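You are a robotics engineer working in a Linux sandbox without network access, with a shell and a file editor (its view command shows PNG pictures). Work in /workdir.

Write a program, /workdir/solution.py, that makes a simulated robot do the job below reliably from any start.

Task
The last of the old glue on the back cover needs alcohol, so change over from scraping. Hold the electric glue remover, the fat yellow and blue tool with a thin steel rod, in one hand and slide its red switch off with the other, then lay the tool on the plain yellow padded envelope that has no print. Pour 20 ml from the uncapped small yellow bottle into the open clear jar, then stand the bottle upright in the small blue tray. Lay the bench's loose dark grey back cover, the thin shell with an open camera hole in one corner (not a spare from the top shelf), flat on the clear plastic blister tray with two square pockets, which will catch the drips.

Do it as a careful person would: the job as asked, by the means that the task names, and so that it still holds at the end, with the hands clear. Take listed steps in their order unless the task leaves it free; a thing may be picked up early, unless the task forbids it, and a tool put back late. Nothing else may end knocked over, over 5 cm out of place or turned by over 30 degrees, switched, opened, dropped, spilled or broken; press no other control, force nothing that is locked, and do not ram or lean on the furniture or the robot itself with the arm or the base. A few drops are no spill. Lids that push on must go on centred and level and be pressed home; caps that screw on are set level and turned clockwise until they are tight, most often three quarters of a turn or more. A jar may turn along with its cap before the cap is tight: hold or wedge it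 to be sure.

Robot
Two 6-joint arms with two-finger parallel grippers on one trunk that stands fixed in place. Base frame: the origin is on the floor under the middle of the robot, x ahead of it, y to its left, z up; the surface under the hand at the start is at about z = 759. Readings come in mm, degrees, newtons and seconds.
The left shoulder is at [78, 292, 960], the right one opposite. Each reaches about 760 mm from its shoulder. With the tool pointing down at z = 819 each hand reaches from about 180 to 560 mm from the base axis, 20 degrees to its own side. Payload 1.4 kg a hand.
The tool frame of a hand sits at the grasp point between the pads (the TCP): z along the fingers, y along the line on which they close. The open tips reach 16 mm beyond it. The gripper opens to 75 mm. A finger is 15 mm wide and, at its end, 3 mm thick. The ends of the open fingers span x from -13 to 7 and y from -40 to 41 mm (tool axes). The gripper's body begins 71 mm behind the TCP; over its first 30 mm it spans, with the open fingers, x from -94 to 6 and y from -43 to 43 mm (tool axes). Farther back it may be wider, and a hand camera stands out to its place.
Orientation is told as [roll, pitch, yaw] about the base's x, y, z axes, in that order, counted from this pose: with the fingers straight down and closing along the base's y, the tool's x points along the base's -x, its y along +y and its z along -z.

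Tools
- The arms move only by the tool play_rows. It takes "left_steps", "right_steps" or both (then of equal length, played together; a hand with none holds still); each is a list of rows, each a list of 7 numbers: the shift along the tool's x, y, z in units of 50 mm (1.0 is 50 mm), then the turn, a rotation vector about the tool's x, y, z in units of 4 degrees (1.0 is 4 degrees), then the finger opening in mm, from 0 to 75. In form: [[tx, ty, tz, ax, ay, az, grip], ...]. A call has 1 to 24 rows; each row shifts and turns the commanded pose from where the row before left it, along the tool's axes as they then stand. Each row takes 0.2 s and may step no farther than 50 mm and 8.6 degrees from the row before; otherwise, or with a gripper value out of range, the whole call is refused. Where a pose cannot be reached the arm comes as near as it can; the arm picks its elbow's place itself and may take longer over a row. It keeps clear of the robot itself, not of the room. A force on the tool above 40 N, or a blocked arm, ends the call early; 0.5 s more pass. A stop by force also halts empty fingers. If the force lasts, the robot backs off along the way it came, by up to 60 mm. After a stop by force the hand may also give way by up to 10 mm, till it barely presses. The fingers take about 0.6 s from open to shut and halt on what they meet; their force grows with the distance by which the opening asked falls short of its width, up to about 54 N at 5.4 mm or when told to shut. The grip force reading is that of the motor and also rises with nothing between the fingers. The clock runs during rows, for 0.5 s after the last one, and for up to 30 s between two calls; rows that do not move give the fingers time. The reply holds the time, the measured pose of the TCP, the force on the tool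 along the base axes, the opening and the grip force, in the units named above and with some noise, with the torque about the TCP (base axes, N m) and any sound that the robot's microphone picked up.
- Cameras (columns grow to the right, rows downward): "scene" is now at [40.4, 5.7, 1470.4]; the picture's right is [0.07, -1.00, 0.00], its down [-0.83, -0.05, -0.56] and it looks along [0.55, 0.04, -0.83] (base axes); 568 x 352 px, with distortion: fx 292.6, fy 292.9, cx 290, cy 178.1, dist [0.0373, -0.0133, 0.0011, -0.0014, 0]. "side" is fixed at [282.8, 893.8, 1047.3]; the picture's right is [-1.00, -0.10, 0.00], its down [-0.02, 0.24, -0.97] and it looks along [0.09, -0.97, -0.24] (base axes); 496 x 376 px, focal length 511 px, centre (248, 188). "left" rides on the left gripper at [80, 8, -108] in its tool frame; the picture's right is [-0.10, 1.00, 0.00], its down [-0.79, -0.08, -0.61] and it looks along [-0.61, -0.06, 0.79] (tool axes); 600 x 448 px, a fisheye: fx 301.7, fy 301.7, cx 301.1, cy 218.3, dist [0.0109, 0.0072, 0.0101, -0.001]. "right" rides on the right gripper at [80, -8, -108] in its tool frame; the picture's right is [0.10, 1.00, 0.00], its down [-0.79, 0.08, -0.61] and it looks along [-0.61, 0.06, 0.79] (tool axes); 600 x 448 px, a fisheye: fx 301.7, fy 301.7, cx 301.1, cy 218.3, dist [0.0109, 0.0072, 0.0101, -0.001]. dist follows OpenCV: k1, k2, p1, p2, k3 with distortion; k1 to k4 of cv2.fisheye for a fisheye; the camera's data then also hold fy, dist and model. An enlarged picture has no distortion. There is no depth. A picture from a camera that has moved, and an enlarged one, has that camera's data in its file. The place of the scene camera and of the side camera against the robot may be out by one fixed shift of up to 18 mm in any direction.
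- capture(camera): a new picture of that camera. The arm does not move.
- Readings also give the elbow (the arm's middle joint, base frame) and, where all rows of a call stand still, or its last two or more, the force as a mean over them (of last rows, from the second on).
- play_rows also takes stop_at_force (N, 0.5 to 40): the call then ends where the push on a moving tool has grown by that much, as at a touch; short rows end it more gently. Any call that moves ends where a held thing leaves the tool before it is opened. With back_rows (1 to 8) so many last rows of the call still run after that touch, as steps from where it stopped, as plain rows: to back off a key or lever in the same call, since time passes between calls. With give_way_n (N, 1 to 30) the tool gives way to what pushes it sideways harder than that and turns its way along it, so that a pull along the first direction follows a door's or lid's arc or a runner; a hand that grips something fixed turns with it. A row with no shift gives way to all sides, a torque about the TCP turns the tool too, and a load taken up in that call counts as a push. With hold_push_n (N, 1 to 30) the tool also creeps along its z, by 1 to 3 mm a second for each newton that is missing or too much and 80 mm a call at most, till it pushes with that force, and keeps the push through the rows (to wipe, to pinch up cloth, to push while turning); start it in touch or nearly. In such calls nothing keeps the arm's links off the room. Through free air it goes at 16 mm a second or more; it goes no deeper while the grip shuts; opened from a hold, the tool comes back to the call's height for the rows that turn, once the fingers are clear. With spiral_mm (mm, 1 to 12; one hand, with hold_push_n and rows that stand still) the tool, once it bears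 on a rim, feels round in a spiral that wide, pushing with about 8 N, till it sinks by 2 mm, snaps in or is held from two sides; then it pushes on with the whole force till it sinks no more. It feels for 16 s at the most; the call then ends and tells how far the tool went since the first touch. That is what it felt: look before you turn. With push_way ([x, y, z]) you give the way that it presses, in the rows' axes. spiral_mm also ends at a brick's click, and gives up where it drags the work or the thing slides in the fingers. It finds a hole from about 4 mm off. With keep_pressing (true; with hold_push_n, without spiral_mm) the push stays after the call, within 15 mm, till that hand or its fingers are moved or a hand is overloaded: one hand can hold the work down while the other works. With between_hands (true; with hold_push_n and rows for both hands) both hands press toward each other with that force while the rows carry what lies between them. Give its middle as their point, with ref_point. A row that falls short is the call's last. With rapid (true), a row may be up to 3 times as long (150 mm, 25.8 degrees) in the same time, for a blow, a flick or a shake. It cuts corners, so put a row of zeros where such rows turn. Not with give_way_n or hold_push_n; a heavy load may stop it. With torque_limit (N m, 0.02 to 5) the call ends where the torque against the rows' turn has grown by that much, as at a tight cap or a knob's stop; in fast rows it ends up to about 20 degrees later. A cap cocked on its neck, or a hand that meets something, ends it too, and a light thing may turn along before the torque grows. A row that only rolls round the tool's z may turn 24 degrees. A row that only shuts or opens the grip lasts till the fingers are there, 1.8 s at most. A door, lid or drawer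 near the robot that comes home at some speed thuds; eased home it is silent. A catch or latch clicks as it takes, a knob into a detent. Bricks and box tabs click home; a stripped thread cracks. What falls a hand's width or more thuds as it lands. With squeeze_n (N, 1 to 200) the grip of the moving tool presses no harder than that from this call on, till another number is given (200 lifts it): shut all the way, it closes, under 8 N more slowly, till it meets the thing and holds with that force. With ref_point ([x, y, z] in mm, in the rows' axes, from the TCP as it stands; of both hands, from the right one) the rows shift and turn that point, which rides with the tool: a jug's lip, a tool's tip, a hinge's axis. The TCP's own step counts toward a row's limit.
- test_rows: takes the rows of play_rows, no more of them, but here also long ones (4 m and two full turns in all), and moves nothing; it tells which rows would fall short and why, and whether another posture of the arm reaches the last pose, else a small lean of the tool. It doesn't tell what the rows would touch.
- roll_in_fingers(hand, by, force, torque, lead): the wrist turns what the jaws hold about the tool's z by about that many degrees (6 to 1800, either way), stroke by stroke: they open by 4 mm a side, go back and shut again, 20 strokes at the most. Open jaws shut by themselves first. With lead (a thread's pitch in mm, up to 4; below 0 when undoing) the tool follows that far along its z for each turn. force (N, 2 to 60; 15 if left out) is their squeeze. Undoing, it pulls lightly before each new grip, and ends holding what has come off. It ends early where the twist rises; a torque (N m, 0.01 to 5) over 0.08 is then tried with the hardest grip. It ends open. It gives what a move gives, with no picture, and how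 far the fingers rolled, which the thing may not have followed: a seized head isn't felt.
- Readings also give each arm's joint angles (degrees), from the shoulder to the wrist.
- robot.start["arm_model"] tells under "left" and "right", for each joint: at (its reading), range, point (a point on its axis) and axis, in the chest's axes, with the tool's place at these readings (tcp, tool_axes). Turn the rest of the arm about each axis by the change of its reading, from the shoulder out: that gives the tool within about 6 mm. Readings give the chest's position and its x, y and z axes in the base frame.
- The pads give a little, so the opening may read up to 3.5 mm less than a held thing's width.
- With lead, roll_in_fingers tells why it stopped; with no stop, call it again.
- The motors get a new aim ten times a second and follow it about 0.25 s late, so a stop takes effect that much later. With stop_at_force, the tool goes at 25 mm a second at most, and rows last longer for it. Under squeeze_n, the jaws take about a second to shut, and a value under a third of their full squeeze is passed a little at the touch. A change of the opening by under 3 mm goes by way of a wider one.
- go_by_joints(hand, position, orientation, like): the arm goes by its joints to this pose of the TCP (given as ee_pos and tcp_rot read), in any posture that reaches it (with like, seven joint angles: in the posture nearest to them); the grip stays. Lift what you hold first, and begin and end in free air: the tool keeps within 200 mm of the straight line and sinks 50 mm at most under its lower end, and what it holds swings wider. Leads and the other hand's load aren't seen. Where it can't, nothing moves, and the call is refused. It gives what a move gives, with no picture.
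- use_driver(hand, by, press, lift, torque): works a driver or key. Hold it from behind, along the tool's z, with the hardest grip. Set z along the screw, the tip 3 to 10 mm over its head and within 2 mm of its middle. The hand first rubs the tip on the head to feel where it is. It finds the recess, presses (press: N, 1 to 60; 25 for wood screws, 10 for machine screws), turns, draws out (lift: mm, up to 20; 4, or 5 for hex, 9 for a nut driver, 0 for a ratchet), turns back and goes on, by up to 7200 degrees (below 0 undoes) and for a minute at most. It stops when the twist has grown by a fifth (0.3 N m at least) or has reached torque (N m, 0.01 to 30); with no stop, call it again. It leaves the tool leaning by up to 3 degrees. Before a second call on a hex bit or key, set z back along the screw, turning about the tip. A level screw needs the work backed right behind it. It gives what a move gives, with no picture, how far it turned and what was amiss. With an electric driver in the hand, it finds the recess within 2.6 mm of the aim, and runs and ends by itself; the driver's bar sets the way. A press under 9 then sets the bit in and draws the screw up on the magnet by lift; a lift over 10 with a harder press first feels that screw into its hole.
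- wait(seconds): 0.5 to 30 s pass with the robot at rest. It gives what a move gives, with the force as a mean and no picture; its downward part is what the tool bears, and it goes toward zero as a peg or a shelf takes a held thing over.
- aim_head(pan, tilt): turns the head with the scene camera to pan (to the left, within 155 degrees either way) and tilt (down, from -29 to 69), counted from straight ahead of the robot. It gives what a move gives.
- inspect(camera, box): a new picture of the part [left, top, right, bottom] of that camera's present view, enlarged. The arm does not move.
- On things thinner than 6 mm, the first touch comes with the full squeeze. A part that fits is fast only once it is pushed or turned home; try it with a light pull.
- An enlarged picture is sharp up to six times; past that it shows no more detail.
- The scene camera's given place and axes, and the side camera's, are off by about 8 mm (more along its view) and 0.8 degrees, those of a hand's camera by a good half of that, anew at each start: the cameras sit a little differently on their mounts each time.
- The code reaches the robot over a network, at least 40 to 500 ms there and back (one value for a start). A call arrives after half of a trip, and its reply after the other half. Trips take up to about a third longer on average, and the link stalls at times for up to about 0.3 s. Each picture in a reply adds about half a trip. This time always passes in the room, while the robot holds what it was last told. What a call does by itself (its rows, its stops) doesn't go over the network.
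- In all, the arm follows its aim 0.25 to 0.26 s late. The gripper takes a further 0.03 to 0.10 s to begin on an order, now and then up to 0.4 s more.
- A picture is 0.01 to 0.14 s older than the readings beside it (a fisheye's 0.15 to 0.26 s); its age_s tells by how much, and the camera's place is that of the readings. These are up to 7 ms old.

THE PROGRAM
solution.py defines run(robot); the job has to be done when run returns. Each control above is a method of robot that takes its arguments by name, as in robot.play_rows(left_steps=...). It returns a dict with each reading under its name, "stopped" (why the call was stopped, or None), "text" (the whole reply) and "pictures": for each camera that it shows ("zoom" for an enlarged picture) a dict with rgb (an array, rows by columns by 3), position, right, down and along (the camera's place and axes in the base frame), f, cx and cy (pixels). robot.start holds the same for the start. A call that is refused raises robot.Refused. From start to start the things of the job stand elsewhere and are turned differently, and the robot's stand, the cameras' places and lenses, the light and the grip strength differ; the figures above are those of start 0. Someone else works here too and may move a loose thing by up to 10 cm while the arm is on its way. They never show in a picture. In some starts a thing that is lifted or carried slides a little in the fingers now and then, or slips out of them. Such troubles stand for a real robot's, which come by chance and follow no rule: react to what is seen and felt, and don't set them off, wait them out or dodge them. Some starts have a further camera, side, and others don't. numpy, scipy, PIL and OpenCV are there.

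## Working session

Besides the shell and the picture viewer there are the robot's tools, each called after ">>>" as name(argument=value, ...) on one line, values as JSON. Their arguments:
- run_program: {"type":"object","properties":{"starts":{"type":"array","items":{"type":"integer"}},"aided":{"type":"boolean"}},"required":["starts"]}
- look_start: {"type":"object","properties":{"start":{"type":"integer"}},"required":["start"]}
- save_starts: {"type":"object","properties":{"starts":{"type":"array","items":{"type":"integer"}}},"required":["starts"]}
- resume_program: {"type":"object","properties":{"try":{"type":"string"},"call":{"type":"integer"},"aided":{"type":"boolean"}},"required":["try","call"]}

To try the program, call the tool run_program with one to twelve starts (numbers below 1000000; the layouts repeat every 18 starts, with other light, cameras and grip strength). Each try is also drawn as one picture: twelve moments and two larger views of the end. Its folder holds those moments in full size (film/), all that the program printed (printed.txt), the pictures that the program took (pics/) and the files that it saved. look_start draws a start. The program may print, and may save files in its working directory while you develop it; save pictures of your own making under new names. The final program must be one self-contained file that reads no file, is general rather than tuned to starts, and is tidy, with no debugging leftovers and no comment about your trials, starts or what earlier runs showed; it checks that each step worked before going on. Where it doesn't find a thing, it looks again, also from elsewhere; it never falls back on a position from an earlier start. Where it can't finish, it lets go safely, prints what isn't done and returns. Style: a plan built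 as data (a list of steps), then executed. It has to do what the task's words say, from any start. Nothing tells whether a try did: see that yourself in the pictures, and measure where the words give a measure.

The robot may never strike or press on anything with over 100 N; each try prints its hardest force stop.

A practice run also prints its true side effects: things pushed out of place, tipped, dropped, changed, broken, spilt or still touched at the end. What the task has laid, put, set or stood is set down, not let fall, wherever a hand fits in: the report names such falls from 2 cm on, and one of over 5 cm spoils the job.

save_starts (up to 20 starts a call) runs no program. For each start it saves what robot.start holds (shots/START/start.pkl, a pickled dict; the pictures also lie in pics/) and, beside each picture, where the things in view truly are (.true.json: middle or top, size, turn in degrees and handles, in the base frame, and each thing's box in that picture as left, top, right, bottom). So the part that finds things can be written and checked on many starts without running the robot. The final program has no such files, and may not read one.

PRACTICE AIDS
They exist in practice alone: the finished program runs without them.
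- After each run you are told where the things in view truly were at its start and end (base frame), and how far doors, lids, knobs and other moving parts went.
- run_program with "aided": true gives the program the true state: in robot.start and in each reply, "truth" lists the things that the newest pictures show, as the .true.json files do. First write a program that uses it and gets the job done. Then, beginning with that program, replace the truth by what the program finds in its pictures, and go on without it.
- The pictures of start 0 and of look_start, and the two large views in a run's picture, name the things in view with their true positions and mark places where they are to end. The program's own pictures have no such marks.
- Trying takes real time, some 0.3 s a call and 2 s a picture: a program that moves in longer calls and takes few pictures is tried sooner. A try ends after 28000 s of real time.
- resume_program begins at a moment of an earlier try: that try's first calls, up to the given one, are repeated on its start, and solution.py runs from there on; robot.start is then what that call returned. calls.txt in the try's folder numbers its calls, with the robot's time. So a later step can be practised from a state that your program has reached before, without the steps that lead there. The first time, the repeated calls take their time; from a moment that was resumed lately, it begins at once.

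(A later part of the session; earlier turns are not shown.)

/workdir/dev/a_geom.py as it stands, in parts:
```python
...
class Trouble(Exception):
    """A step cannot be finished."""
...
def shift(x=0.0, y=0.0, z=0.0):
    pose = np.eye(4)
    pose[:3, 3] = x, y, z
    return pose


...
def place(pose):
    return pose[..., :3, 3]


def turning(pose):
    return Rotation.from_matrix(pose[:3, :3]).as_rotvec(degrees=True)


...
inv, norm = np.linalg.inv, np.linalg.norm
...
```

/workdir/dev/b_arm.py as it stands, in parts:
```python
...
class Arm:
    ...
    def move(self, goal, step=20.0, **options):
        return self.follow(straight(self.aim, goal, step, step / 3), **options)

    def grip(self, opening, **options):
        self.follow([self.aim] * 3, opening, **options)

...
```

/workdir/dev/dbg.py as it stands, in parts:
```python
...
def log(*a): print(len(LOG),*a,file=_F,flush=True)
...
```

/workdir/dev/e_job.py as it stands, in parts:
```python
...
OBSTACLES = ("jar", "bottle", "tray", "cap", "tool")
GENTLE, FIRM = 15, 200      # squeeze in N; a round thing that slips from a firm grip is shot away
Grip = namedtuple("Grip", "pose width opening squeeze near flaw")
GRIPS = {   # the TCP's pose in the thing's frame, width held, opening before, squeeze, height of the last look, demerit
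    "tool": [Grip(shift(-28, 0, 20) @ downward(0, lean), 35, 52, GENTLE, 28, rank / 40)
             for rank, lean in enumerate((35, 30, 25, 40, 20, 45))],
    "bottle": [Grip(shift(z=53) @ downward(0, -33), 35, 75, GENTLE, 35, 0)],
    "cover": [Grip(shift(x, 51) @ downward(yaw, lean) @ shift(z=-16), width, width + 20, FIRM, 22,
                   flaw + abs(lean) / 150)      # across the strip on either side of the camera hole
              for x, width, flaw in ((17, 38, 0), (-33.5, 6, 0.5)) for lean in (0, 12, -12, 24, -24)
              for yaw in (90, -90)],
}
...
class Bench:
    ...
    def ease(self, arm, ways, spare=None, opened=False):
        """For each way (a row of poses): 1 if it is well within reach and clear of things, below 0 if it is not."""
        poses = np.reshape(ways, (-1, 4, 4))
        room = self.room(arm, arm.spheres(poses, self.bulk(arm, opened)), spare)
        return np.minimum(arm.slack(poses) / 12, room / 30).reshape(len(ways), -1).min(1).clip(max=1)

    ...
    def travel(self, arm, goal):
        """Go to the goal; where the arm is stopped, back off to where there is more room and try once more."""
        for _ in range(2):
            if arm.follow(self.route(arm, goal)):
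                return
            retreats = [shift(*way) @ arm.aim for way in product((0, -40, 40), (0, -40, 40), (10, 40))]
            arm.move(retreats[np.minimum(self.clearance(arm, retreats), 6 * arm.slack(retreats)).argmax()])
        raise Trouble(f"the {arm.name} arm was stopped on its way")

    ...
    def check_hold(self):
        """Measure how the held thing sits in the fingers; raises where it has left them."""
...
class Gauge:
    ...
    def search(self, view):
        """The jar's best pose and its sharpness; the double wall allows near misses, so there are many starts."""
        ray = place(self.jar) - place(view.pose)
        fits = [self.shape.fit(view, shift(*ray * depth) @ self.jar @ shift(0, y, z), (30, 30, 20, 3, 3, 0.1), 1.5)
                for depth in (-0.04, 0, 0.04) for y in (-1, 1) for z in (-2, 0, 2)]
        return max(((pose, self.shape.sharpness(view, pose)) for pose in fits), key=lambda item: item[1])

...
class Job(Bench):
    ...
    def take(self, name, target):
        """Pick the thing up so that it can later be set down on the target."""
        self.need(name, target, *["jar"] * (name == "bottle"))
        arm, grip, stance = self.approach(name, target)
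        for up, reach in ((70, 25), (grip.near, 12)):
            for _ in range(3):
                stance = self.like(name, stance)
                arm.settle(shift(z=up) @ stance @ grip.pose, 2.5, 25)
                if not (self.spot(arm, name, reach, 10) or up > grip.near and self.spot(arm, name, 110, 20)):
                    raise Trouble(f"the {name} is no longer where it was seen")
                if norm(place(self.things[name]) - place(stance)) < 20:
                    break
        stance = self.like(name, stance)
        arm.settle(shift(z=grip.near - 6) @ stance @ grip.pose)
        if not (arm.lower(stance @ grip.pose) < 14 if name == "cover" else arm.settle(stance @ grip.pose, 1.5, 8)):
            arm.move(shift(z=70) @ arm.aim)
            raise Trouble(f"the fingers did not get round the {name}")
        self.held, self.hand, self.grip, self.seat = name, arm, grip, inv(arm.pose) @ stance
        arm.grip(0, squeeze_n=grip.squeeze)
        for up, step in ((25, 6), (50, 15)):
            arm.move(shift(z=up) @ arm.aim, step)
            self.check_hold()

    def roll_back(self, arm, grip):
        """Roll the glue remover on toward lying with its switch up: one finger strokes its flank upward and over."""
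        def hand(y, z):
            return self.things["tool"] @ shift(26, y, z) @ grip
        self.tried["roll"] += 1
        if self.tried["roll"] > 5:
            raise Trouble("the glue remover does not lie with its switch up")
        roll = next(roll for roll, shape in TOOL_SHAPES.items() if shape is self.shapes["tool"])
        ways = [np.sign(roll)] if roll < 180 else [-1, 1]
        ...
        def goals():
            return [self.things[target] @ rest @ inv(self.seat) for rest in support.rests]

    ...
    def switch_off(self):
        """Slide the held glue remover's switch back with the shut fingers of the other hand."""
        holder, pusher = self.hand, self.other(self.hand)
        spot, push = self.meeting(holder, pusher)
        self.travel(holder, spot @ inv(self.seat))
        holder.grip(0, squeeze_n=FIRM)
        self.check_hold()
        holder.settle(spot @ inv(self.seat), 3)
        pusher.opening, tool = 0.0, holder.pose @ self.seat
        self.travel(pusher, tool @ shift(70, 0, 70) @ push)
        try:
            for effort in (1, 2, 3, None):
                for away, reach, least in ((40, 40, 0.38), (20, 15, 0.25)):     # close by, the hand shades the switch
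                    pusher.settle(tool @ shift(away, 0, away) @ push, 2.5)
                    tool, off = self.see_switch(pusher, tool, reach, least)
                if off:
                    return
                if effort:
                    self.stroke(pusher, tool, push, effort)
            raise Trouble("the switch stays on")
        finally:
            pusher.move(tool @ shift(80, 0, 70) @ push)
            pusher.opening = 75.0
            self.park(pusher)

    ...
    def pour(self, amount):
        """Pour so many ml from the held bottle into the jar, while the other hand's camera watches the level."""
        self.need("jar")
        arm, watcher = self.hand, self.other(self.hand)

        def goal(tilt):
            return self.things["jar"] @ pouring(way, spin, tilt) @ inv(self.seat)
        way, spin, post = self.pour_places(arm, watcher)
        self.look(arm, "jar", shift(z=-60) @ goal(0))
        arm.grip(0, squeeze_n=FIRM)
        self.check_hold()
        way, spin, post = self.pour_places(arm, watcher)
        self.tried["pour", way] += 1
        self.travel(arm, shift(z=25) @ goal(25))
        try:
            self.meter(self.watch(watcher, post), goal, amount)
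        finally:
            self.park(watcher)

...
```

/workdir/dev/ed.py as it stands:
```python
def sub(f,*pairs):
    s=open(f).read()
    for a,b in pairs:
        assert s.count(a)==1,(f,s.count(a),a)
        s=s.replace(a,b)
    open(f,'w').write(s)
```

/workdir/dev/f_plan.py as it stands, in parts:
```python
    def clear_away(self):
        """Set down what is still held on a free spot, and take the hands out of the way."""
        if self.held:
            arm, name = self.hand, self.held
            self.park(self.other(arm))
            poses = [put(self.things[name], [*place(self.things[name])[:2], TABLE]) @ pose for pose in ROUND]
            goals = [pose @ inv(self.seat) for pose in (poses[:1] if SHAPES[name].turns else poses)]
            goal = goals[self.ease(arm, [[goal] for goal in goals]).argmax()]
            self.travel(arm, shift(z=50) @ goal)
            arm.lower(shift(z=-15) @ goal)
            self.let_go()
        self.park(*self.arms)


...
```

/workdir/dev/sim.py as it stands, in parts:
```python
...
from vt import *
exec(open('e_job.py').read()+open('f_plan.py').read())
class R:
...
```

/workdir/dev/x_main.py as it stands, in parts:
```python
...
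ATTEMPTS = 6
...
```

View /workdir/runs/036_start103/film.png

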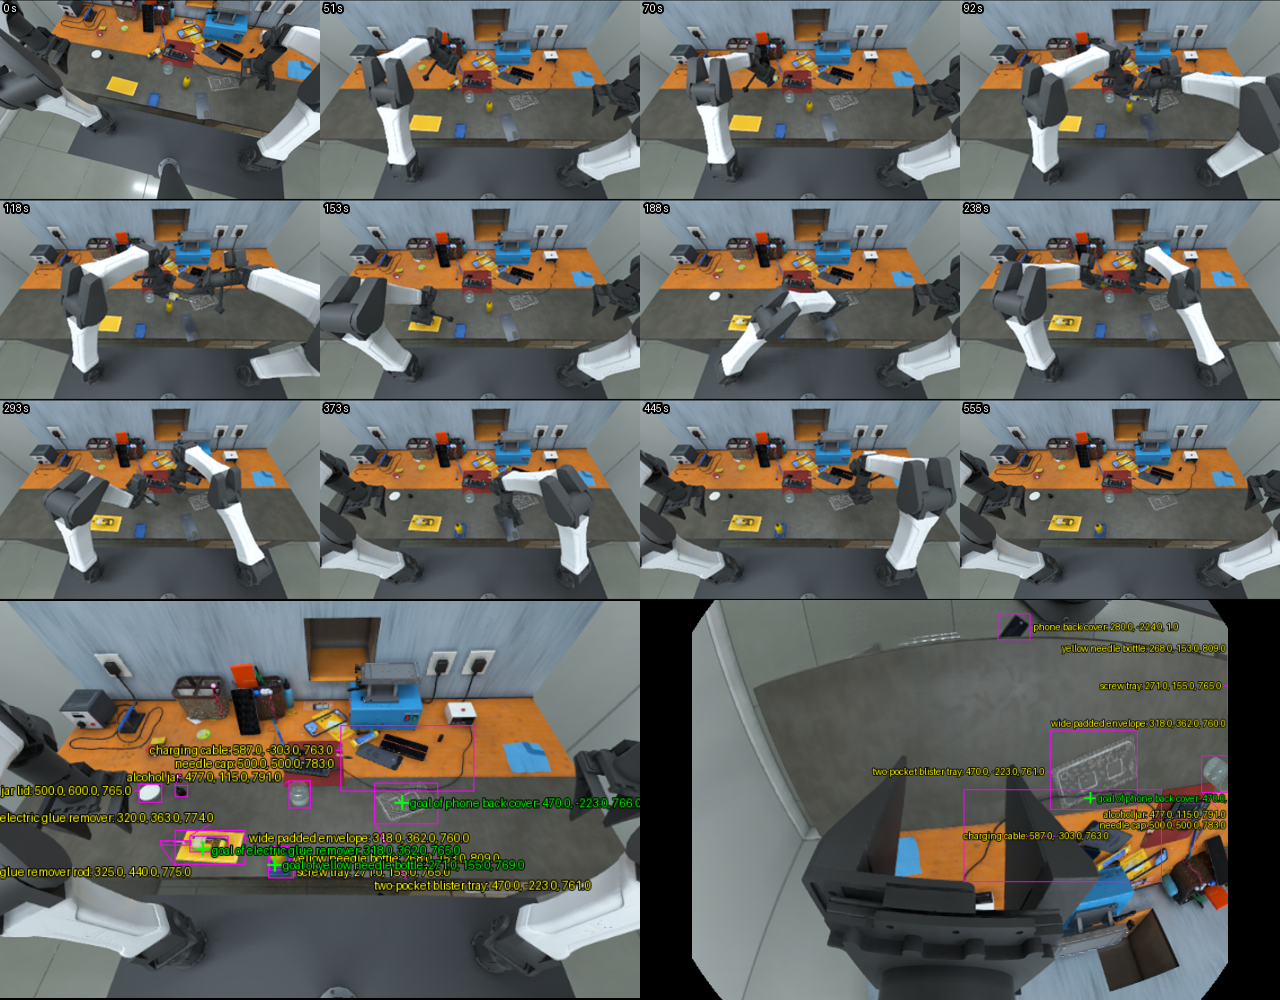

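```bash
cd /workdir/dev; cat > t74.py <<'E'
import glob,re,sys,numpy as np
rows={'bottle':[],'tool':[],'cover':[]}
for f in sorted(glob.glob('../runs/0%s_*/log.txt'%sys.argv[1])):
    cur=None;w=0
    for l in open(f):
        s=l.split()
        if len(s)<3:continue
        if s[1]=='>>' and s[2]=='take':cur=[f.split('/')[2].replace('_start',':'),[]];rows[s[3].strip("[',")].append(cur);ph='t'
        elif s[1]=='>>' and s[2] in('lay','pour','meter','switch_off'):ph=s[2][0]
        elif s[1]=='mv':
            m=re.search(r' w (\S+) (\S+)',l)
            if float(m[2])>5 and float(m[1])>3:w=float(m[1])
        elif s[1]=='grip' and cur:cur[1].append((ph,np.array(re.search(r'\[(.*?)\]',l)[1].split(),float),w))
nom={'bottle':(0,0,53),'tool':(-28,0,20)}
for n,R in rows.items():
    R=[r for r in R if r[1]];print(n,len(R))
    for r in R:
        P=np.array([g[1] for g in r[1]]);W=[g[2] for g in r[1]];d=np.linalg.norm(P-nom.get(n,P[0]),axis=1)
        if d.max()>(14 if n=='bottle' else 7):
            k=[i for i,g in enumerate(r[1]) if g[0]!='m' or i+1==len(P) or r[1][i+1][0]!='m']
            print(' ',r[0],' '.join('%s%.0f'%(r[1][i][0],P[i][2] if n=='bottle' else d[i]) for i in k),'w',W[0],min(W), '' if n=='bottle' else np.round(P[d.argmax()]))
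E
python t74.py '[23][0-9]' | cut -c1-120; for f in $(grep -l "left the tool" ../runs/*/log.txt); do echo -n "$(echo $f | cut -d/ -f3) "; awk '/>> (take|lay|pour|switch_off)/{p=$3 $4} /left the tool/{getline; print p, $4, $5, $6, $7, $8, $9, $10; exit}' $f; done
```

```text
bottle 60
  028:87 t52 t67 p67 m77 l67 l69 w 35.2 34.0 
  029:95 t67 t68 p67 m77 l67 l66 w 33.6 33.2 
  029:97 t66 t65 p66 m77 l66 l66 w 33.9 33.0 
  036:107 t49 t48 p62 m73 l67 l65 w 33.9 33.0 
  036:111 t52 t90 p91 m100 w 34.3 31.2 
  036:112 t49 t49 p53 m60 l64 l64 w 33.7 32.9 
tool 77
  028:76 t8 t1 s1 l1 l1 w 35.0 34.5 [-36.   0.  20.]
cover 66
  028:84 t0 t0 l0 l8 w 37.6 37.6 [13. 56. 12.]
010_start9 take['tool', take 4 at [658.9 104.1 829.3] lag
014_start40 take['cover', take 5 at [ 322.5 -220.8 786.4]
015_start3 take['tool', _c 13 at [559.5 203.7 820.6] lag
022_start42 take['tool', take 4 at [507.4 246.9 845.6] lag
023_start67 lay['cover', travel 15 at [ 300.1 -175.7 909.1]
028_start77 take['tool', take 4 at [508.5 195.6 855.8] lag
029_start95 take['cover', take 4 at [ 226.8 -268.3 841.2]
029_start97 take['tool', take 4 at [611.6 246.8 850.1] lag
031_start97 take['tool', take 4 at [589.3 245.9 841.4] lag
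036_start103 lay['cover', travel 14 at [ 294.1 -155.4 908.7]
036_start111 lay['bottle', travel 46 at [344.7 159.4 984.5] lag
```

```bash
cd /workdir/dev; for r in 014_start40 023_start67 029_start95; do echo $r; awk '/see cover check_hold/{c=$0} /left the tool/{print c; f=1} f&&/see cover (spot|survey)/{print; if(++n==3)exit}' ../runs/$r/log.txt | sed -E 's/ +/ /g' | cut -c1-100; done;  awk '$1>=294 && $1<=326' ../runs/036_start103/log.txt | grep -vE ">> park" | sed -E 's/ +/ /g; s/ cpu.*//; s/ F \[.*//' | cut -c1-190 | head -42
```

```text
014_start40

289 see cover spot 1.00 [ 302.8 -280.1 759. ] tilt [4.3 0.7] yaw 12.4 ('d', [-15.4, -6.4, 0.0])
292 see cover spot 1.00 [ 314.4 -277.5 757.5] tilt [1. 0.1] yaw 12.4 ('d', [0.8, 1.0, 0.3])
295 see cover spot 1.00 [ 315.3 -276.6 756.9] tilt [0.1 0.2] yaw 12.5 ('d', [-0.6, 0.7, -0.5])
023_start67
289 see cover check_hold 0.89 [ 285.7 -114.1 804.2] tilt [-0.8 -0.3] yaw 103.0 
298 see cover spot 0.20 [ 416.2 -231.6 759.7] tilt [0. 0.2] yaw -157.3 ('d', [19.8, 53.6, 0.7])
299 see cover spot 1.00 [ 358.1 -182.1 745.9] tilt [-7.3 -4.9] yaw 24.0 ('d', [-38.2, 103.1, -13.1])
301 see cover spot 1.00 [ 338.1 -186.7 759.6] tilt [-0.2 -1.2] yaw 24.8 ('d', [-0.2, 8.8, 4.2])
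029_start95
275 see cover check_hold 0.76 [ 250.3 -224.9 772.4] tilt [ 1.2 -1.2] yaw 172.0 
280 see cover spot 1.00 [ 261.2 -250. 752.1] tilt [-4.4 0.2] yaw 172.8 ('d', [10.7, -25.3, -6.9])
283 see cover spot 1.00 [ 246.6 -255.7 758.5] tilt [0.2 0.6] yaw 172.7 ('d', [-2.6, -6.1, -0.5])
287 see cover spot 1.00 [ 246.1 -254.9 757.9] tilt [0.1 0.4] yaw 172.7 ('d', [-0.8, -0.2, -1.0])
294 see cover spot 0.17 [ 479.6 -205.8 755.3] tilt [-0.7 0.9] yaw -160.1 ('d', [74.9, 92.2, -3.7])
294 !! look Trouble('the cover is not where it was seen')
294 !! approach Trouble('the cover is not where it was seen')
294 !! take Trouble('the cover is not where it was seen')
294 >> take ['cover', 'blister']
295 mv r travel 12 at [ 262.7 -471.2 983.1] lag [ 2.7 -1.2 -1.9] [0.3 0.7 0.4]
295 >> survey [['cover']]
301 see cover survey 0.68 [ 667.2 -186.2 769.2] tilt [-0.5 0.9] yaw -29.9 ('d', [217.2, -216.2, 10.2])
301 >> approach ['cover', 'blister']
301 >> look ['right', 'cover', '']
302 mv r travel 14 at [ 594.6 -247.9 854.5] lag [0. 0. 0.] [-0. 0. 0.]
303 mv r travel 3 at [ 507.2 -254.1 857.7] lag [0. 0. 0.] [-0. 0. 0.]
304 mv r travel 8 at [ 576.8 -247.3 855.8] lag [0. 0. 0.] [ 0. 0. -0.]
305 mv r travel 4 at [ 511.1 -290.3 892.6] lag [0. 0. 0.] [-0. 0. 0.]
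305 !! look Trouble('the right arm was stopped on its way')
305 !! approach Trouble('the right arm was stopped on its way')
305 !! take Trouble('the right arm was stopped on its way')
305 >> take ['cover', 'blister']
305 >> approach ['cover', 'blister']
305 >> look ['right', 'cover', '']
306 mv r travel 8 at [ 587.6 -252.2 858.2] lag [0. 0. 0.] [ 0. 0. -0.]
307 mv r travel 3 at [ 510.2 -257.5 863.9] lag [0. 0. 0.] [ 0. -0. -0.]
308 mv r travel 8 at [ 575.9 -248.3 854.7] lag [0. 0. 0.] [ 0. -0. -0.]
309 mv r travel 4 at [ 511.9 -287.9 893.5] lag [0. 0. 0.] [ 0. -0. -0.]
309 !! look Trouble('the right arm was stopped on its way')
309 !! approach Trouble('the right arm was stopped on its way')
309 !! take Trouble('the right arm was stopped on its way')
309 >> take ['cover', 'blister']
309 >> approach ['cover', 'blister']
309 >> look ['right', 'cover', '']
310 mv r travel 7 at [ 584.6 -253.5 860.5] lag [0. 0. 0.] [-0. -0. -0.]
311 mv r travel 3 at [ 511.5 -257.5 863.7] lag [0. 0. 0.] [ 0. -0. -0.]
312 mv r travel 8 at [ 570.5 -249.8 854.6] lag [0. 0. 0.] [ 0. 0. -0.]
313 mv r travel 4 at [ 511.5 -289.5 895.2] lag [-19. 0.3 0.6] [-1. 6.7 -0.2]
313 !! look Trouble('the right arm was stopped on its way')
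313 !! approach Trouble('the right arm was stopped on its way')
313 !! take Trouble('the right arm was stopped on its way')
313 >> take ['cover', 'blister']
313 >> approach ['cover', 'blister']
313 >> look ['right', 'cover', '']
314 mv r travel 7 at [ 569.5 -256.8 852.7] lag [0. 0. 0.] [-0. 0. 0.]
315 mv r travel 4 at [ 505.3 -295.6 896.9] lag [0. 0. 0.] [0. 0. 0.]
```

```bash
cd /workdir/dev; cp e_job.py e_job_v22.py; python - <<'E'
from ed import sub
sub('e_job.py',
('''GENTLE, FIRM = 15, 200      # squeeze in N; a round thing that slips from a firm grip is shot away
Grip = namedtuple("Grip", "pose width opening squeeze near flaw")
GRIPS = {   # the TCP's pose in the thing's frame, width held, opening before, squeeze, height of the last look, demerit
''','''GENTLE, FIRM = 15, 200      # squeeze in N; a thing that slips from a firm grip is shot away
Grip = namedtuple("Grip", "pose width opening near flaw")
GRIPS = {   # the TCP's pose in the thing's frame, width held, opening before, height of the last look, demerit
'''),
('35, 52, GENTLE, 28,','35, 52, 28,'),('35, 75, GENTLE, 35, 0)','35, 75, 35, 0)'),
('''width, width + 20, FIRM, 22,
                   flaw + abs(lean) / 150)      # across the strip on either side of the camera hole
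              for x, width, flaw in ((17, 38, 0), (-33.5, 6, 0.5)) for lean in (0, 12, -12, 24, -24)
              for yaw in (90, -90)],''','''width, width + 20, 22, flaw + abs(lean) / 150)
              for x, width, flaw in ((17, 38, 0), (-33.5, 6, 0.5))      # the strips on either side of the camera hole
              for lean in (0, 12, -12, 24, -24) for yaw in (90, -90)],'''),
('arm.grip(0, squeeze_n=grip.squeeze)','arm.grip(0, squeeze_n=GENTLE)'),
('''            arm.move(shift(z=up) @ arm.aim, step)
            self.check_hold()
''','''            arm.move(shift(z=up) @ arm.aim, step)
            self.check_grip()

    def check_grip(self, slide=22):
        """Where the held thing has slid too far in the fingers to go on, set it down so that it is taken afresh."""
        name = self.held
        self.check_hold()
        if norm(place(inv(self.seat)) - place(self.grip.pose)) > slide:
            self.clear_away()
            raise Trouble(f"the {name} has slid in the fingers")
'''),
('''        holder.grip(0, squeeze_n=FIRM)
        self.check_hold()''','''        holder.grip(0, squeeze_n=FIRM)
        self.check_grip()'''),
('''        arm.grip(0, squeeze_n=FIRM)
        self.check_hold()''','''        arm.grip(0, squeeze_n=FIRM)
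        self.check_grip(26)'''),
('''                return
            retreats =''','''                return
            if arm is self.hand:
                self.check_hold()
            retreats ='''),
('''            goal = goals[self.ease(arm, [[goal] for goal in goals]).argmax()]
''','''            swings = np.array([norm(turning(inv(arm.pose) @ goal)) for goal in goals])
            goal = goals[(self.ease(arm, [[goal] for goal in goals]) - swings / 500).argmax()]
'''))
E
grep -n "squeeze" *.py | grep -vE "_v[0-9]|^t[0-9]" | cut -c1-140; awk 'length>120{print FILENAME": "FNR}' a_geom.py b_arm.py c_vision.py d_shapes.py e_job.py f_plan.py; sed -n 1,60p sim.py | cut -c1-200
```

```text
b_arm.py:44:    def squeeze(self):
e_job.py:7:GENTLE, FIRM = 15, 200      # squeeze in N; a round thing that slips from a firm grip is shot away
e_job.py:8:Grip = namedtuple("Grip", "pose width opening squeeze near flaw")
e_job.py:9:GRIPS = {   # the TCP's pose in the thing's frame, width held, opening before, squeeze, height of the last look, demerit
e_job.py:277:        if not 0.4 * self.grip.width < arm.width < self.grip.width + 12 or arm.squeeze < GENTLE / 3:
e_job.py:408:        arm.grip(0, squeeze_n=grip.squeeze)
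e_job.py:517:        holder.grip(0, squeeze_n=FIRM)
e_job.py:596:        arm.grip(0, squeeze_n=FIRM)
mkslip.py:8:        if i==0:a=dict(a,squeeze_n=%r)
sim.py:19:Arm.width=property(lambda a:J.grip.width if J.hand is a else a.opening);Arm.squeeze=property(lambda a:50)
"""kinematic dry run with perfect perception: python sim.py [jitter seed]"""
import sys,pickle,json,glob,inspect as _i
from vt import *
exec(open('e_job.py').read()+open('f_plan.py').read())
class R:
    class Refused(Exception):pass
    def wait(s,seconds): s.t+=seconds;return dict(t=s.t)
def job(s):
    r=R();r.t=0;r.start=pickle.load(open(f'../shots/{s}/start.pkl','rb'));j=Job(r);T={}
    for f in glob.glob(f'../shots/{s}/pics/*.true.json'):
        for t in json.load(open(f))['things']:T[t['name']]=t
    for k,n in NAMES.items():
        if n in T:j.things[k]=shift(*T[n]['centre'][:2],TABLE)@turn(z=T[n]['yaw'])
    j.things['cap']=shift(-83,271)@j.things['tool'];j.all=T
    for a in j.arms:a.true=a.aim
    return j
_pose=Arm.pose.fget
Arm.pose=property(lambda a:getattr(a,'true',None) if hasattr(a,'true') else _pose(a))
Arm.width=property(lambda a:J.grip.width if J.hand is a else a.opening);Arm.squeeze=property(lambda a:50)
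def note(k,v,who):
    if k not in W or v<W[k][0]:W[k]=(v,who)
def follow(a,path,opening=None,**o):
    if opening is not None:a.opening=float(opening)
    path=[p for b,c in zip([a.aim,*path],path) for p in straight(b,c,15,4)];P=np.array(path)
    st=[f.function for f in _i.stack(0)[1:8]];step=next((f for f in st if f in('take','lay','switch_off','pour','prepare','clear_away')),'?')
    who=step+':'+str(J.held)+':'+'/'.join(f for f in st[:st.index(step)] if f not in('move',))[:22] if step!='?' else '?'
    S=a.spheres(P,J.bulk(a))
    b=J.other(a);note('slack',a.slack(P[-1:]).min() if 'park' not in st else 99,who);W['rows']=(W.get('rows',(0,))[0]+len(P),'')
    if 'stroke' not in st and not(step=='switch_off' and 'settle' in st):note('arms',gaps_between(S,b.spheres(b.pose[None],J.bulk(b))).min(),who)
    for n in OBSTACLES:
        if n!=J.held and n in J.things and not(n==CUR[0] and ('settle' in st or 'let_go' in st or 'grip' in st)) and not(n=='tray' and CUR[0]=='bottle' and step=='lay'):note('room',J.gaps(n,S).min(),w
    note('body',a.body_gaps(S).min(),who)
    if 'travel' in st:note('low',(S[0][...,2]-S[1]).min()-TABLE,who)
    if J.held=='bottle' and J.hand is a and 'meter' not in st:note('tilt',-np.degrees(np.arccos((P@J.seat)[:,2,2].min().clip(max=1))),who)
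    a.aim=a.true=path[-1]
    if 'meter' in st: J.link.reading['t']+=2;J.vol=max(getattr(J,'vol',0),2.2*(np.degrees(np.arccos((a.true@J.seat)[2,2].clip(max=1)))-78))
    return True
Arm.follow=follow
def lower(a,g,*p):a.move(g);return 0
Arm.lower=lower
Job.prepare=lambda j:j.park(*j.arms);PLAN[0]=PLAN[0]._replace(action=lambda j:prepare(j))
def prepare(j):j.park(*j.arms)
def spot(j,arm,name,*a,**k):
    s=j.cameras[arm].share_seen(arm.pose[None],j.outline(name),j.blockers(arm))[0];f=_i.stack(0)[1].function
    if f in('look','meter','take'):note('seen',100*s,f+':'+name)
    if name=='blister' and J.held:W['bl']=(0,W.get('bl',(0,''))[1]+'%.0f '%(100*s))
    return True
Job.spot=spot;Job.check_hold=lambda j:None
def see(j,p,t,r,l):j.n=getattr(j,'n',0)+1;return t,j.n>5
Job.see_switch=see;Job.lamp_lit=lambda *a:False
class G:
    level=26.5
    def read(s):J.link.reading['t']+=.5;return 60+getattr(J,'vol',0)
def watch(j,w,post):
    j.travel(w,post);W['post']=(norm(place(post@j.cameras[w].seat)-place(j.things['jar'])),'slack%.0f'%w.slack(post[None])[0]);return G()
Job.watch=watch
_take=Job.take
_choose=Job.choose
def choose(j,arm,goals,name):
    p=j.things[name]Traceback (most recent call last):
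  File "<stdin>", line 2, in <module>
  File "/workdir/dev/ed.py", line 4, in sub
    assert s.count(a)==1,(f,s.count(a),a)
           ^^^^^^^^^^^^^
AssertionError: ('e_job.py', 0, '            goal = goals[self.ease(arm, [[goal] for goal in goals]).argmax()]\n')
```

```bash
cd /workdir/dev; cat ed.py; grep -n "def clear_away" -A14 e_job.py; diff e_job.py e_job_v22.py && echo same
```

```text
def sub(f,*pairs):
    s=open(f).read()
    for a,b in pairs:
        assert s.count(a)==1,(f,s.count(a),a)
        s=s.replace(a,b)
    open(f,'w').write(s)
same
```

```bash
cd /workdir/dev; head -16 f_plan.py | cut -c1-100 | grep -n "def \|argmax"; python - <<'E'
from ed import sub
sub('e_job.py',
('''GENTLE, FIRM = 15, 200      # squeeze in N; a round thing that slips from a firm grip is shot away
Grip = namedtuple("Grip", "pose width opening squeeze near flaw")
GRIPS = {   # the TCP's pose in the thing's frame, width held, opening before, squeeze, height of the last look, demerit
''','''GENTLE, FIRM = 15, 200      # squeeze in N; a thing that slips from a firm grip is shot away
Grip = namedtuple("Grip", "pose width opening near flaw")
GRIPS = {   # the TCP's pose in the thing's frame, width held, opening before, height of the last look, demerit
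'''),
('35, 52, GENTLE, 28,','35, 52, 28,'),('35, 75, GENTLE, 35, 0)','35, 75, 35, 0)'),
('''width, width + 20, FIRM, 22,
                   flaw + abs(lean) / 150)      # across the strip on either side of the camera hole
              for x, width, flaw in ((17, 38, 0), (-33.5, 6, 0.5)) for lean in (0, 12, -12, 24, -24)
              for yaw in (90, -90)],''','''width, width + 20, 22, flaw + abs(lean) / 150)
              for x, width, flaw in ((17, 38, 0), (-33.5, 6, 0.5))      # the strips on either side of the camera hole
              for lean in (0, 12, -12, 24, -24) for yaw in (90, -90)],'''),
('arm.grip(0, squeeze_n=grip.squeeze)','arm.grip(0, squeeze_n=GENTLE)'),
('''            arm.move(shift(z=up) @ arm.aim, step)
            self.check_hold()
''','''            arm.move(shift(z=up) @ arm.aim, step)
            self.check_grip()

    def check_grip(self, slide=22):
        """Where the held thing has slid too far in the fingers to go on, set it down so that it is taken afresh."""
        name = self.held
        self.check_hold()
        if norm(place(inv(self.seat)) - place(self.grip.pose)) > slide:
            self.clear_away()
            raise Trouble(f"the {name} has slid in the fingers")
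'''),
('''        holder.grip(0, squeeze_n=FIRM)
        self.check_hold()''','''        holder.grip(0, squeeze_n=FIRM)
        self.check_grip()'''),
('''        arm.grip(0, squeeze_n=FIRM)
        self.check_hold()''','''        arm.grip(0, squeeze_n=FIRM)
        self.check_grip(26)'''),
('''                return
            retreats =''','''                return
            if arm is self.hand:
                self.check_hold()
            retreats ='''))
sub('f_plan.py',
('''            goal = goals[self.ease(arm, [[goal] for goal in goals]).argmax()]
''','''            swings = np.array([norm(turning(inv(arm.pose) @ goal)) for goal in goals])
            goal = goals[(self.ease(arm, [[goal] for goal in goals]) - swings / 500).argmax()]
'''))
E
awk 'length>120{print FILENAME": "FNR}' a_geom.py b_arm.py c_vision.py d_shapes.py e_job.py f_plan.py
cat > x_cover.py <<'E'

# test only: the cover alone
PLAN=[PLAN[0]]+PLAN[-2:];ATTEMPTS=3
E
cat f_plan.py x_cover.py > x_main.py; sh mk.sh x_main.py dbg.py
```

```text
2:    def clear_away(self):
9:            goal = goals[self.ease(arm, [[goal] for goal in goals]).argmax()]
```

>>> run_program(starts=[103,67,95,40,101,109])

```text
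start 103: the program ran to its end; ended at 167 s after 89 calls; force stops 0; side effects: none; picture: runs/037_start103/film.png
truly, at the start (base frame, mm): electric glue remover middle [583.0, 229.0, 772.0], turned -38.0 degrees; glue remover switch middle [582.0, 229.0, 787.0], slid to 6.0 (shut 0.0, open 6.0); wide padded envelope middle [318.0, 362.0, 761.0], turned 176.0 degrees; yellow needle bottle middle [400.0, -7.0, 806.0], turned 149.0 degrees; alcohol jar middle [477.0, 115.0, 791.0], turned 137.0 degrees; screw tray middle [271.0, 155.0, 765.0], turned -2.0 degrees; phone back cover middle [298.0, -119.0, 760.0], turned 103.0 degrees; two-pocket blister tray middle [470.0, -223.0, 761.0], turned -159.0 degrees; charging cable middle [587.0, -303.0, 763.0]; replacement screen middle [658.0, -157.0, 761.0], turned -29.0 degrees; clamping rubber band middle [695.0, -245.0, 766.0]; rubber-banded phone middle [695.0, -245.0, 766.0], turned -24.0 degrees; glue tube cap middle [730.0, -380.0, 773.0], turned -90.0 degrees; charging board middle [652.0, -45.0, 761.0], turned -94.0 degrees; charging plug middle [596.0, 1.0, 767.0], turned -9.0 degrees; needle cap middle [500.0, 500.0, 783.0], turned -90.0 degrees
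truly, at the end (base frame, mm): electric glue remover middle [583.0, 229.0, 772.0], turned -38.0 degrees; wide padded envelope middle [318.0, 362.0, 761.0], turned 176.0 degrees; yellow needle bottle middle [400.0, -7.0, 806.0], turned 149.0 degrees; alcohol jar middle [477.0, 115.0, 791.0], turned 137.0 degrees; screw tray middle [271.0, 155.0, 765.0], turned -2.0 degrees; phone back cover middle [464.0, -222.0, 766.0], turned 21.0 degrees; two-pocket blister tray middle [468.0, -223.0, 761.0], turned -158.0 degrees; needle cap middle [500.0, 500.0, 783.0], turned -90.0 degrees; jar lid middle [500.0, 600.0, 765.0], turned -90.0 degrees; charging cable middle [587.0, -303.0, 763.0]
truly, parts that move: glue remover switch slides from 0 (shut) to 6 (open) mm: 6 at the start, 6 to 6 on the way, 6 at the end
36 take the cover is not in the hand

start 67: the program ran to its end; ended at 160 s after 70 calls; force stops 0; side effects: none; picture: runs/037_start67/film.png
truly, at the start (base frame, mm): electric glue remover middle [583.0, 229.0, 772.0], turned -38.0 degrees; glue remover switch middle [582.0, 229.0, 787.0], slid to 6.0 (shut 0.0, open 6.0); wide padded envelope middle [318.0, 362.0, 761.0], turned 176.0 degrees; yellow needle bottle middle [400.0, -7.0, 806.0], turned 149.0 degrees; alcohol jar middle [477.0, 115.0, 791.0], turned 137.0 degrees; screw tray middle [271.0, 155.0, 765.0], turned -2.0 degrees; phone back cover middle [298.0, -119.0, 760.0], turned 103.0 degrees; two-pocket blister tray middle [470.0, -223.0, 761.0], turned -159.0 degrees; charging cable middle [587.0, -303.0, 763.0]; clamping rubber band middle [695.0, -245.0, 766.0]; rubber-banded phone middle [695.0, -245.0, 766.0], turned -24.0 degrees; replacement screen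 middle [658.0, -157.0, 761.0], turned -29.0 degrees; glue tube cap middle [730.0, -380.0, 773.0], turned -90.0 degrees; charging board middle [652.0, -45.0, 761.0], turned -94.0 degrees; charging plug middle [596.0, 1.0, 767.0], turned -9.0 degrees; glue tube middle [740.0, -117.0, 772.0], turned -66.0 degrees
truly, at the end (base frame, mm): electric glue remover middle [583.0, 229.0, 772.0], turned -38.0 degrees; wide padded envelope middle [318.0, 362.0, 761.0], turned 176.0 degrees; yellow needle bottle middle [400.0, -7.0, 806.0], turned 149.0 degrees; alcohol jar middle [477.0, 115.0, 791.0], turned 137.0 degrees; screw tray middle [271.0, 155.0, 765.0], turned -2.0 degrees; phone back cover middle [469.0, -217.0, 766.0], turned 19.0 degrees; two-pocket blister tray middle [475.0, -220.0, 761.0], turned -160.0 degrees; needle cap middle [500.0, 500.0, 783.0], turned -90.0 degrees; jar lid middle [500.0, 600.0, 765.0], turned -90.0 degrees; charging cable middle [588.0, -303.0, 763.0]
truly, parts that move: glue remover switch slides from 0 (shut) to 6 (open) mm: 6 at the start, 6 to 6 on the way, 6 at the end

start 95: the program ran to its end; ended at 153 s after 70 calls; force stops 0; side effects: none; picture: runs/037_start95/film.png
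truly, at the start (base frame, mm): electric glue remover middle [533.0, 179.0, 772.0], turned -38.0 degrees; glue remover switch middle [532.0, 179.0, 787.0], slid to 6.0 (shut 0.0, open 6.0); wide padded envelope middle [410.0, 338.0, 761.0], turned -59.0 degrees; yellow needle bottle middle [325.0, -120.0, 806.0], turned -22.0 degrees; alcohol jar middle [389.0, -3.0, 791.0], turned 6.0 degrees; screw tray middle [281.0, 7.0, 765.0], turned 104.0 degrees; phone back cover middle [256.0, -235.0, 760.0], turned 169.0 degrees; two-pocket blister tray middle [400.0, -277.0, 761.0], turned 168.0 degrees; charging cable middle [535.0, -351.0, 762.0]; needle cap middle [450.0, 450.0, 783.0], turned -90.0 degrees; replacement screen middle [608.0, -207.0, 761.0], turned -29.0 degrees; screwdriver swivel middle [592.0, 169.0, 768.0], turned to 0.0 degrees (shut 0.0, open 360.0); clamping rubber band middle [645.0, -295.0, 766.0]; rubber-banded phone middle [645.0, -295.0, 766.0], turned -24.0 degrees; jar lid middle [450.0, 550.0, 765.0], turned -90.0 degrees; glue remover rod middle [594.0, 131.0, 773.0], turned to 42996.6 degrees (shut 0.0, open 360.0)
truly, at the end (base frame, mm): electric glue remover middle [533.0, 179.0, 772.0], turned -38.0 degrees; wide padded envelope middle [410.0, 338.0, 761.0], turned -59.0 degrees; yellow needle bottle middle [325.0, -120.0, 806.0], turned -22.0 degrees; alcohol jar middle [389.0, -3.0, 791.0], turned 6.0 degrees; screw tray middle [281.0, 7.0, 765.0], turned 104.0 degrees; phone back cover middle [406.0, -285.0, 764.0], turned 167.0 degrees; two-pocket blister tray middle [406.0, -280.0, 761.0], turned 168.0 degrees; needle cap middle [450.0, 450.0, 783.0], turned -90.0 degrees; jar lid middle [450.0, 550.0, 765.0], turned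 -90.0 degrees; charging cable middle [536.0, -352.0, 762.0]; solder reel middle [622.0, 600.0, 771.0], turned -90.0 degrees
truly, parts that move: glue remover switch slides from 0 (shut) to 6 (open) mm: 6 at the start, 6 to 6 on the way, 6 at the end; screwdriver swivel turns from 0 (shut) to 360 (open) degrees: 0 at the start, 0 to 0 on the way, 0 at the end; glue remover rod turns from 0 (shut) to 360 (open) degrees: 42996.6 at the start, 42996.6 to 42996.6 on the way, 42996.6 at the end; separator mains switch slides from 0 (shut) to 8 (open) mm: 8 at the start, 8 to 8 on the way, 8 at the end; vacuum switch slides from 0 (shut) to 8 (open) mm: -0 at the start, -0 to -0 on the way, -0 at the end

start 40: the program ran to its end; ended at 211 s after 83 calls; force stops 0; side effects: none; picture: runs/037_start40/film.png
truly, at the start (base frame, mm): electric glue remover middle [633.0, 179.0, 772.0], turned -38.0 degrees; wide padded envelope middle [422.0, 328.0, 761.0], turned 32.0 degrees; yellow needle bottle middle [393.0, -68.0, 806.0], turned -110.0 degrees; alcohol jar middle [468.0, -18.0, 791.0], turned -171.0 degrees; screw tray middle [378.0, 109.0, 765.0], turned 53.0 degrees; phone back cover middle [323.0, -272.0, 760.0], turned 14.0 degrees; two-pocket blister tray middle [510.0, -218.0, 761.0], turned 37.0 degrees; charging cable middle [636.0, -351.0, 763.0]; replacement screen middle [708.0, -207.0, 761.0], turned -29.0 degrees; clamping rubber band middle [745.0, -295.0, 766.0]; rubber-banded phone middle [745.0, -295.0, 766.0], turned -24.0 degrees; charging plug middle [646.0, -49.0, 767.0], turned -9.0 degrees; charging board middle [702.0, -95.0, 761.0], turned -94.0 degrees; needle cap middle [550.0, 450.0, 783.0], turned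 -90.0 degrees; jar lid middle [550.0, 550.0, 765.0], turned -90.0 degrees; glue tube cap middle [780.0, -430.0, 773.0], turned -90.0 degrees
truly, at the end (base frame, mm): electric glue remover middle [633.0, 179.0, 772.0], turned -38.0 degrees; wide padded envelope middle [422.0, 328.0, 761.0], turned 32.0 degrees; yellow needle bottle middle [393.0, -68.0, 806.0], turned -110.0 degrees; alcohol jar middle [468.0, -18.0, 791.0], turned -171.0 degrees; screw tray middle [378.0, 109.0, 765.0], turned 53.0 degrees; phone back cover middle [508.0, -225.0, 767.0], turned 38.0 degrees; two-pocket blister tray middle [508.0, -221.0, 761.0], turned 38.0 degrees; needle cap middle [550.0, 450.0, 783.0], turned -90.0 degrees; jar lid middle [550.0, 550.0, 765.0], turned -90.0 degrees
truly, parts that move: glue remover switch slides from 0 (shut) to 6 (open) mm: 6 at the start, 6 to 6 on the way, 6 at the end; charging port slides from 0 (shut) to 0 (open) mm: -0 at the start, -0 to -0 on the way, -0 at the end
46 lay there is no clear way to the blister within reach

start 101: the program ran to its end; ended at 147 s after 67 calls; force stops 0; side effects: none; picture: runs/037_start101/film.png
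truly, at the start (base frame, mm): electric glue remover middle [533.0, 179.0, 772.0], turned -38.0 degrees; glue remover switch middle [532.0, 179.0, 787.0], slid to 6.0 (shut 0.0, open 6.0); wide padded envelope middle [317.0, 347.0, 761.0], turned -63.0 degrees; yellow needle bottle middle [362.0, 11.0, 806.0], turned -30.0 degrees; alcohol jar middle [326.0, 113.0, 791.0], turned 67.0 degrees; screw tray middle [263.0, -18.0, 765.0], turned 91.0 degrees; phone back cover middle [230.0, -274.0, 760.0], turned 7.0 degrees; two-pocket blister tray middle [403.0, -266.0, 761.0], turned -8.0 degrees; charging cable middle [535.0, -351.0, 762.0]; replacement screen middle [608.0, -207.0, 761.0], turned -29.0 degrees; clamping rubber band middle [645.0, -295.0, 766.0]; rubber-banded phone middle [645.0, -295.0, 766.0], turned -24.0 degrees; charging board middle [602.0, -95.0, 761.0], turned -94.0 degrees; charging plug middle [546.0, -49.0, 767.0], turned -9.0 degrees; glue tube cap middle [680.0, -430.0, 773.0], turned -90.0 degrees; needle cap middle [450.0, 450.0, 783.0], turned -90.0 degrees
truly, at the end (base frame, mm): electric glue remover middle [533.0, 179.0, 772.0], turned -38.0 degrees; wide padded envelope middle [317.0, 347.0, 761.0], turned -63.0 degrees; yellow needle bottle middle [362.0, 11.0, 806.0], turned -30.0 degrees; alcohol jar middle [326.0, 113.0, 791.0], turned 67.0 degrees; screw tray middle [263.0, -18.0, 765.0], turned 91.0 degrees; phone back cover middle [399.0, -269.0, 764.0], turned 171.0 degrees; two-pocket blister tray middle [396.0, -270.0, 761.0], turned -9.0 degrees; needle cap middle [450.0, 450.0, 783.0], turned -90.0 degrees; jar lid middle [450.0, 550.0, 765.0], turned -90.0 degrees; charging cable middle [535.0, -351.0,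 762.0]; solder reel middle [622.0, 600.0, 771.0], turned -90.0 degrees
truly, parts that move: glue remover switch slides from 0 (shut) to 6 (open) mm: 6 at the start, 6 to 6 on the way, 6 at the end

start 109: the program ran to its end; ended at 137 s after 67 calls; force stops 0; side effects: none; picture: runs/037_start109/film.png
truly, at the start (base frame, mm): electric glue remover middle [583.0, 179.0, 772.0], turned -38.0 degrees; wide padded envelope middle [316.0, 384.0, 761.0], turned -53.0 degrees; yellow needle bottle middle [440.0, -11.0, 806.0], turned -85.0 degrees; alcohol jar middle [401.0, 152.0, 791.0], turned 131.0 degrees; screw tray middle [329.0, -92.0, 765.0], turned 154.0 degrees; phone back cover middle [406.0, -294.0, 760.0], turned -77.0 degrees; two-pocket blister tray middle [476.0, -149.0, 762.0], turned 100.0 degrees; charging cable middle [585.0, -351.0, 763.0]; replacement screen middle [658.0, -207.0, 761.0], turned -29.0 degrees; clamping rubber band middle [695.0, -295.0, 766.0]; rubber-banded phone middle [695.0, -295.0, 766.0], turned -24.0 degrees; glue tube cap middle [730.0, -430.0, 773.0], turned -90.0 degrees; glue tube middle [740.0, -167.0, 772.0], turned -66.0 degrees; green screwdriver middle [773.0, -192.0, 766.0], turned 99.0 degrees; red silicone mat top [688.0, 25.0, 762.0], turned -90.0 degrees; screwdriver swivel middle [765.0, -135.0, 769.0], turned to -0.0 degrees (shut 0.0, open 360.0)
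truly, at the end (base frame, mm): electric glue remover middle [583.0, 179.0, 772.0], turned -38.0 degrees; glue remover switch middle [582.0, 179.0, 787.0], slid to 6.0 (shut 0.0, open 6.0); wide padded envelope middle [316.0, 384.0, 761.0], turned -53.0 degrees; yellow needle bottle middle [440.0, -11.0, 806.0], turned -85.0 degrees; alcohol jar middle [401.0, 152.0, 791.0], turned 131.0 degrees; screw tray middle [329.0, -92.0, 765.0], turned 154.0 degrees; phone back cover middle [486.0, -153.0, 767.0], turned -71.0 degrees; two-pocket blister tray middle [475.0, -146.0, 762.0], turned 100.0 degrees; needle cap middle [500.0, 450.0, 783.0], turned -90.0 degrees; jar lid middle [500.0, 550.0, 765.0], turned -90.0 degrees; charging cable middle [586.0, -351.0, 763.0]
truly, parts that move: screwdriver swivel turns from 0 (shut) to 360 (open) degrees: -0 at the start, -0 to -0 on the way, -0 at the end; glue remover switch slides from 0 (shut) to 6 (open) mm: 6 at the start, 6 to 6 on the way, 6 at the end; glue tube nozzle slides from 0 (shut) to 0 (open) mm: -0 at the start, -0 to -0 on the way, -0 at the end; charging port slides from 0 (shut) to 0 (open) mm: -0.1 at the start, -0.1 to -0.1 on the way, -0.1 at the end
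```

```bash
cd /workdir/dev; for s in 103 67 95 40 101 109; do echo "== $s"; grep -E "grip \[|lowered|left the tool|mv . grip" ../runs/037_start$s/log.txt | sed -E 's/ +/ /g; s/mv . grip.* w /w /; s/ t [0-9.]+$//; s/ y \[.*//' | cut -c1-60 | tr '\n' '|'; echo; done; awk '$1>=30 && $1<=41' ../runs/037_start103/log.txt | grep -E "see|#" | sed -E 's/ +/ /g' | cut -c1-120;  awk '$1>=36 && $1<=54' ../runs/037_start40/log.txt | grep -E "see|#|!!|mv" | sed -E 's/ +/ /g' | cut -c1-120
```

```text
== 103
31 lowered 3.6|32 w 4.9 17.5|34 grip [-33.3 46.9 20.9] z [ -1.4 11.3 -56.2]|35 # play_rows stopped in row 4 (right hand): the held thing|36 w 75.0 0.0|53 lowered 2.2|54 w 38.0 14.0|56 grip [18.4 44.2 18.2] z [ -2.3 16.6 -54.8]|58 grip [18.4 44. 18.4] z [ -2.1 17.1 -54.7]|62 grip [18.4 44.2 17.9] z [ -2.3 16.9 -54.7]|65 grip [17.7 44.7 18.5] z [ -0.6 13.9 -55.6]|81 lowered -1.0|83 w 45.8 0.0|84 w 57.8 0.0|
== 67
35 lowered 7.6|36 w 4.9 17.1|38 grip [-33.1 43.7 23.1] z [ -1.8 23.9 -52.1]|40 grip [-33.3 43.7 22.2] z [ -1.2 23.8 -52.1]|44 grip [-33.4 44. 22.4] z [ -1.2 23.5 -52.2]|47 grip [-33.3 43.9 23.1] z [ -1.8 23.3 -52.3]|62 lowered -7.1|64 w 12.8 0.1|65 w 25.5 0.1|
== 95
34 lowered 0.4|35 w 37.8 9.5|37 grip [17.8 50.8 16.7] z [ -0.5 0.6 -57.3]|39 grip [17.4 50.8 16.9] z [ 0.2 0.7 -57.3]|43 grip [16.7 50.7 18.1] z [ 2.1 1.1 -57.3]|46 grip [17. 50.1 17.5] z [ 1.2 1.4 -57.3]|62 lowered -7.1|64 w 46.0 0.1|65 w 57.8 0.0|
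== 40
30 lowered 1.1|31 w 38.0 13.2|33 grip [17.3 51.6 17.4] z [ 0.5 -0.4 -57.3]|35 grip [17. 51.8 17.4] z [ 0.8 -0.5 -57.3]|59 grip [16.7 53.3 18.3] z [ 2.5 -6.8 -56.8]|62 grip [16.4 54.2 18.8] z [ 3.1 -9.8 -56.4]|75 lowered -0.1|77 w 45.8 0.0|78 w 57.8 0.1|
== 101
29 lowered 4.5|30 w 37.6 12.2|32 grip [17.7 44.8 20.1] z [ -0.3 23.8 -52.1]|34 grip [17.6 44.7 20.1] z [ -0.1 23.9 -52.1]|39 grip [18.2 45. 19.4] z [ -1.7 23.5 -52.2]|42 grip [18.1 45.1 19. ] z [ -1.8 23.3 -52.3]|59 lowered -8.0|61 w 46.1 0.0|62 w 57.7 0.0|
== 109
31 lowered 2.6|32 w 37.9 13.1|34 grip [17.2 47.2 17.6] z [ 0.3 22.9 -52.5]|36 grip [17.3 47.2 17.7] z [ 0.1 23. -52.5]|40 grip [17.4 47.3 17.6] z [ -0.1 22.9 -52.5]|43 grip [17.2 47.3 17.8] z [ 0.4 22.8 -52.6]|59 lowered -5.3|61 w 45.8 0.1|62 w 57.8 0.2|
34 see cover check_hold 0.91 [ 287.9 -107.8 765.5] tilt [ 2. -0.2] yaw 106.8 
35 # play_rows stopped in row 4 (right hand): the held thing left the tool; the commanded pose is now the measured one [
38 see cover spot 1.00 [ 280.2 -112.7 758.9] tilt [ 0.3 -0.1] yaw 107.5 ('d', [-6.6, -4.9, -0.1])
41 see cover spot 1.00 [ 281.3 -111.9 757.8] tilt [ 0.1 -0.1] yaw 107.4 ('d', [0.3, 1.0, -1.4])
37 mv r travel 27 at [ 400.5 -378.6 913.9] lag [-0.1 0.5 1.3] [-0.1 -0.2 0.4] F [-3.0, 1.3, 0.9] w 38.0 13.3 t 84.8
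38 see blister spot 0.96 [ 496.7 -221.9 749.9] tilt [5.9 2.3] yaw -141.9 ('d', [-11.7, 7.1, -9.1])
39 see jar spot 0.34 [433.1 -82.9 759. ] tilt [2. 2.1] yaw -6.5 ('d', [-37.4, -53.3, -0.0])
41 mv r travel 28 at [ 408.8 -232.2 914.4] lag [ 0.8 0.4 -2.5] [ 0.4 0.7 -0.3] F [3.6, 0.8, 0.1] w 38.0 13.3 t 100.7
42 see blister spot 0.85 [ 494.2 -221.7 745.6] tilt [5.4 1.6] yaw -143.1 ('d', [-18.4, -6.1, -21.5])
43 see jar spot 0.96 [469. -15.6 753.8] tilt [ 0.7 -0.9] yaw -8.2 ('d', [-1.5, 14.0, -5.2])
45 mv r travel 29 at [ 399.3 -365.1 909.7] lag [-0.5 0.4 1.3] [-0.4 -0.2 0.5] F [-0.7, 0.2, 0.4] w 38.0 13.0 t 116.8
46 see blister spot 0.96 [ 503. -222.4 753.7] tilt [5.3 1.3] yaw -143.7 ('d', [-6.8, -5.4, -1.1])
46 !! lay Trouble('there is no clear way to the blister within reach')
48 mv r travel 29 at [ 411.4 -232.6 914.3] lag [-0.3 0.2 -2.8] [ 0.2 1. -0.1] F [3.3, 2.7, 0.9] w 38.1 12.2 t 131.0
49 see blister spot 0.89 [ 495.5 -223.2 746.6] tilt [5.4 1.1] yaw -144.9 ('d', [-21.2, -4.3, -20.7])
50 see jar spot 0.96 [476.6 -17.5 754.7] tilt [ 0.3 -1. ] yaw -8.3 ('d', [7.7, -1.9, 0.8])
52 mv r travel 29 at [ 396.3 -364.6 909.5] lag [-0.1 0.5 0.3] [-0.1 -0.2 0.4] F [-0.9, 0.3, 0.3] w 38.1 12.8 t 148.4
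53 see blister spot 0.96 [ 507.3 -224.4 754.7] tilt [5.1 0.7] yaw -145.2 ('d', [-3.7, -4.3, -0.9])
```

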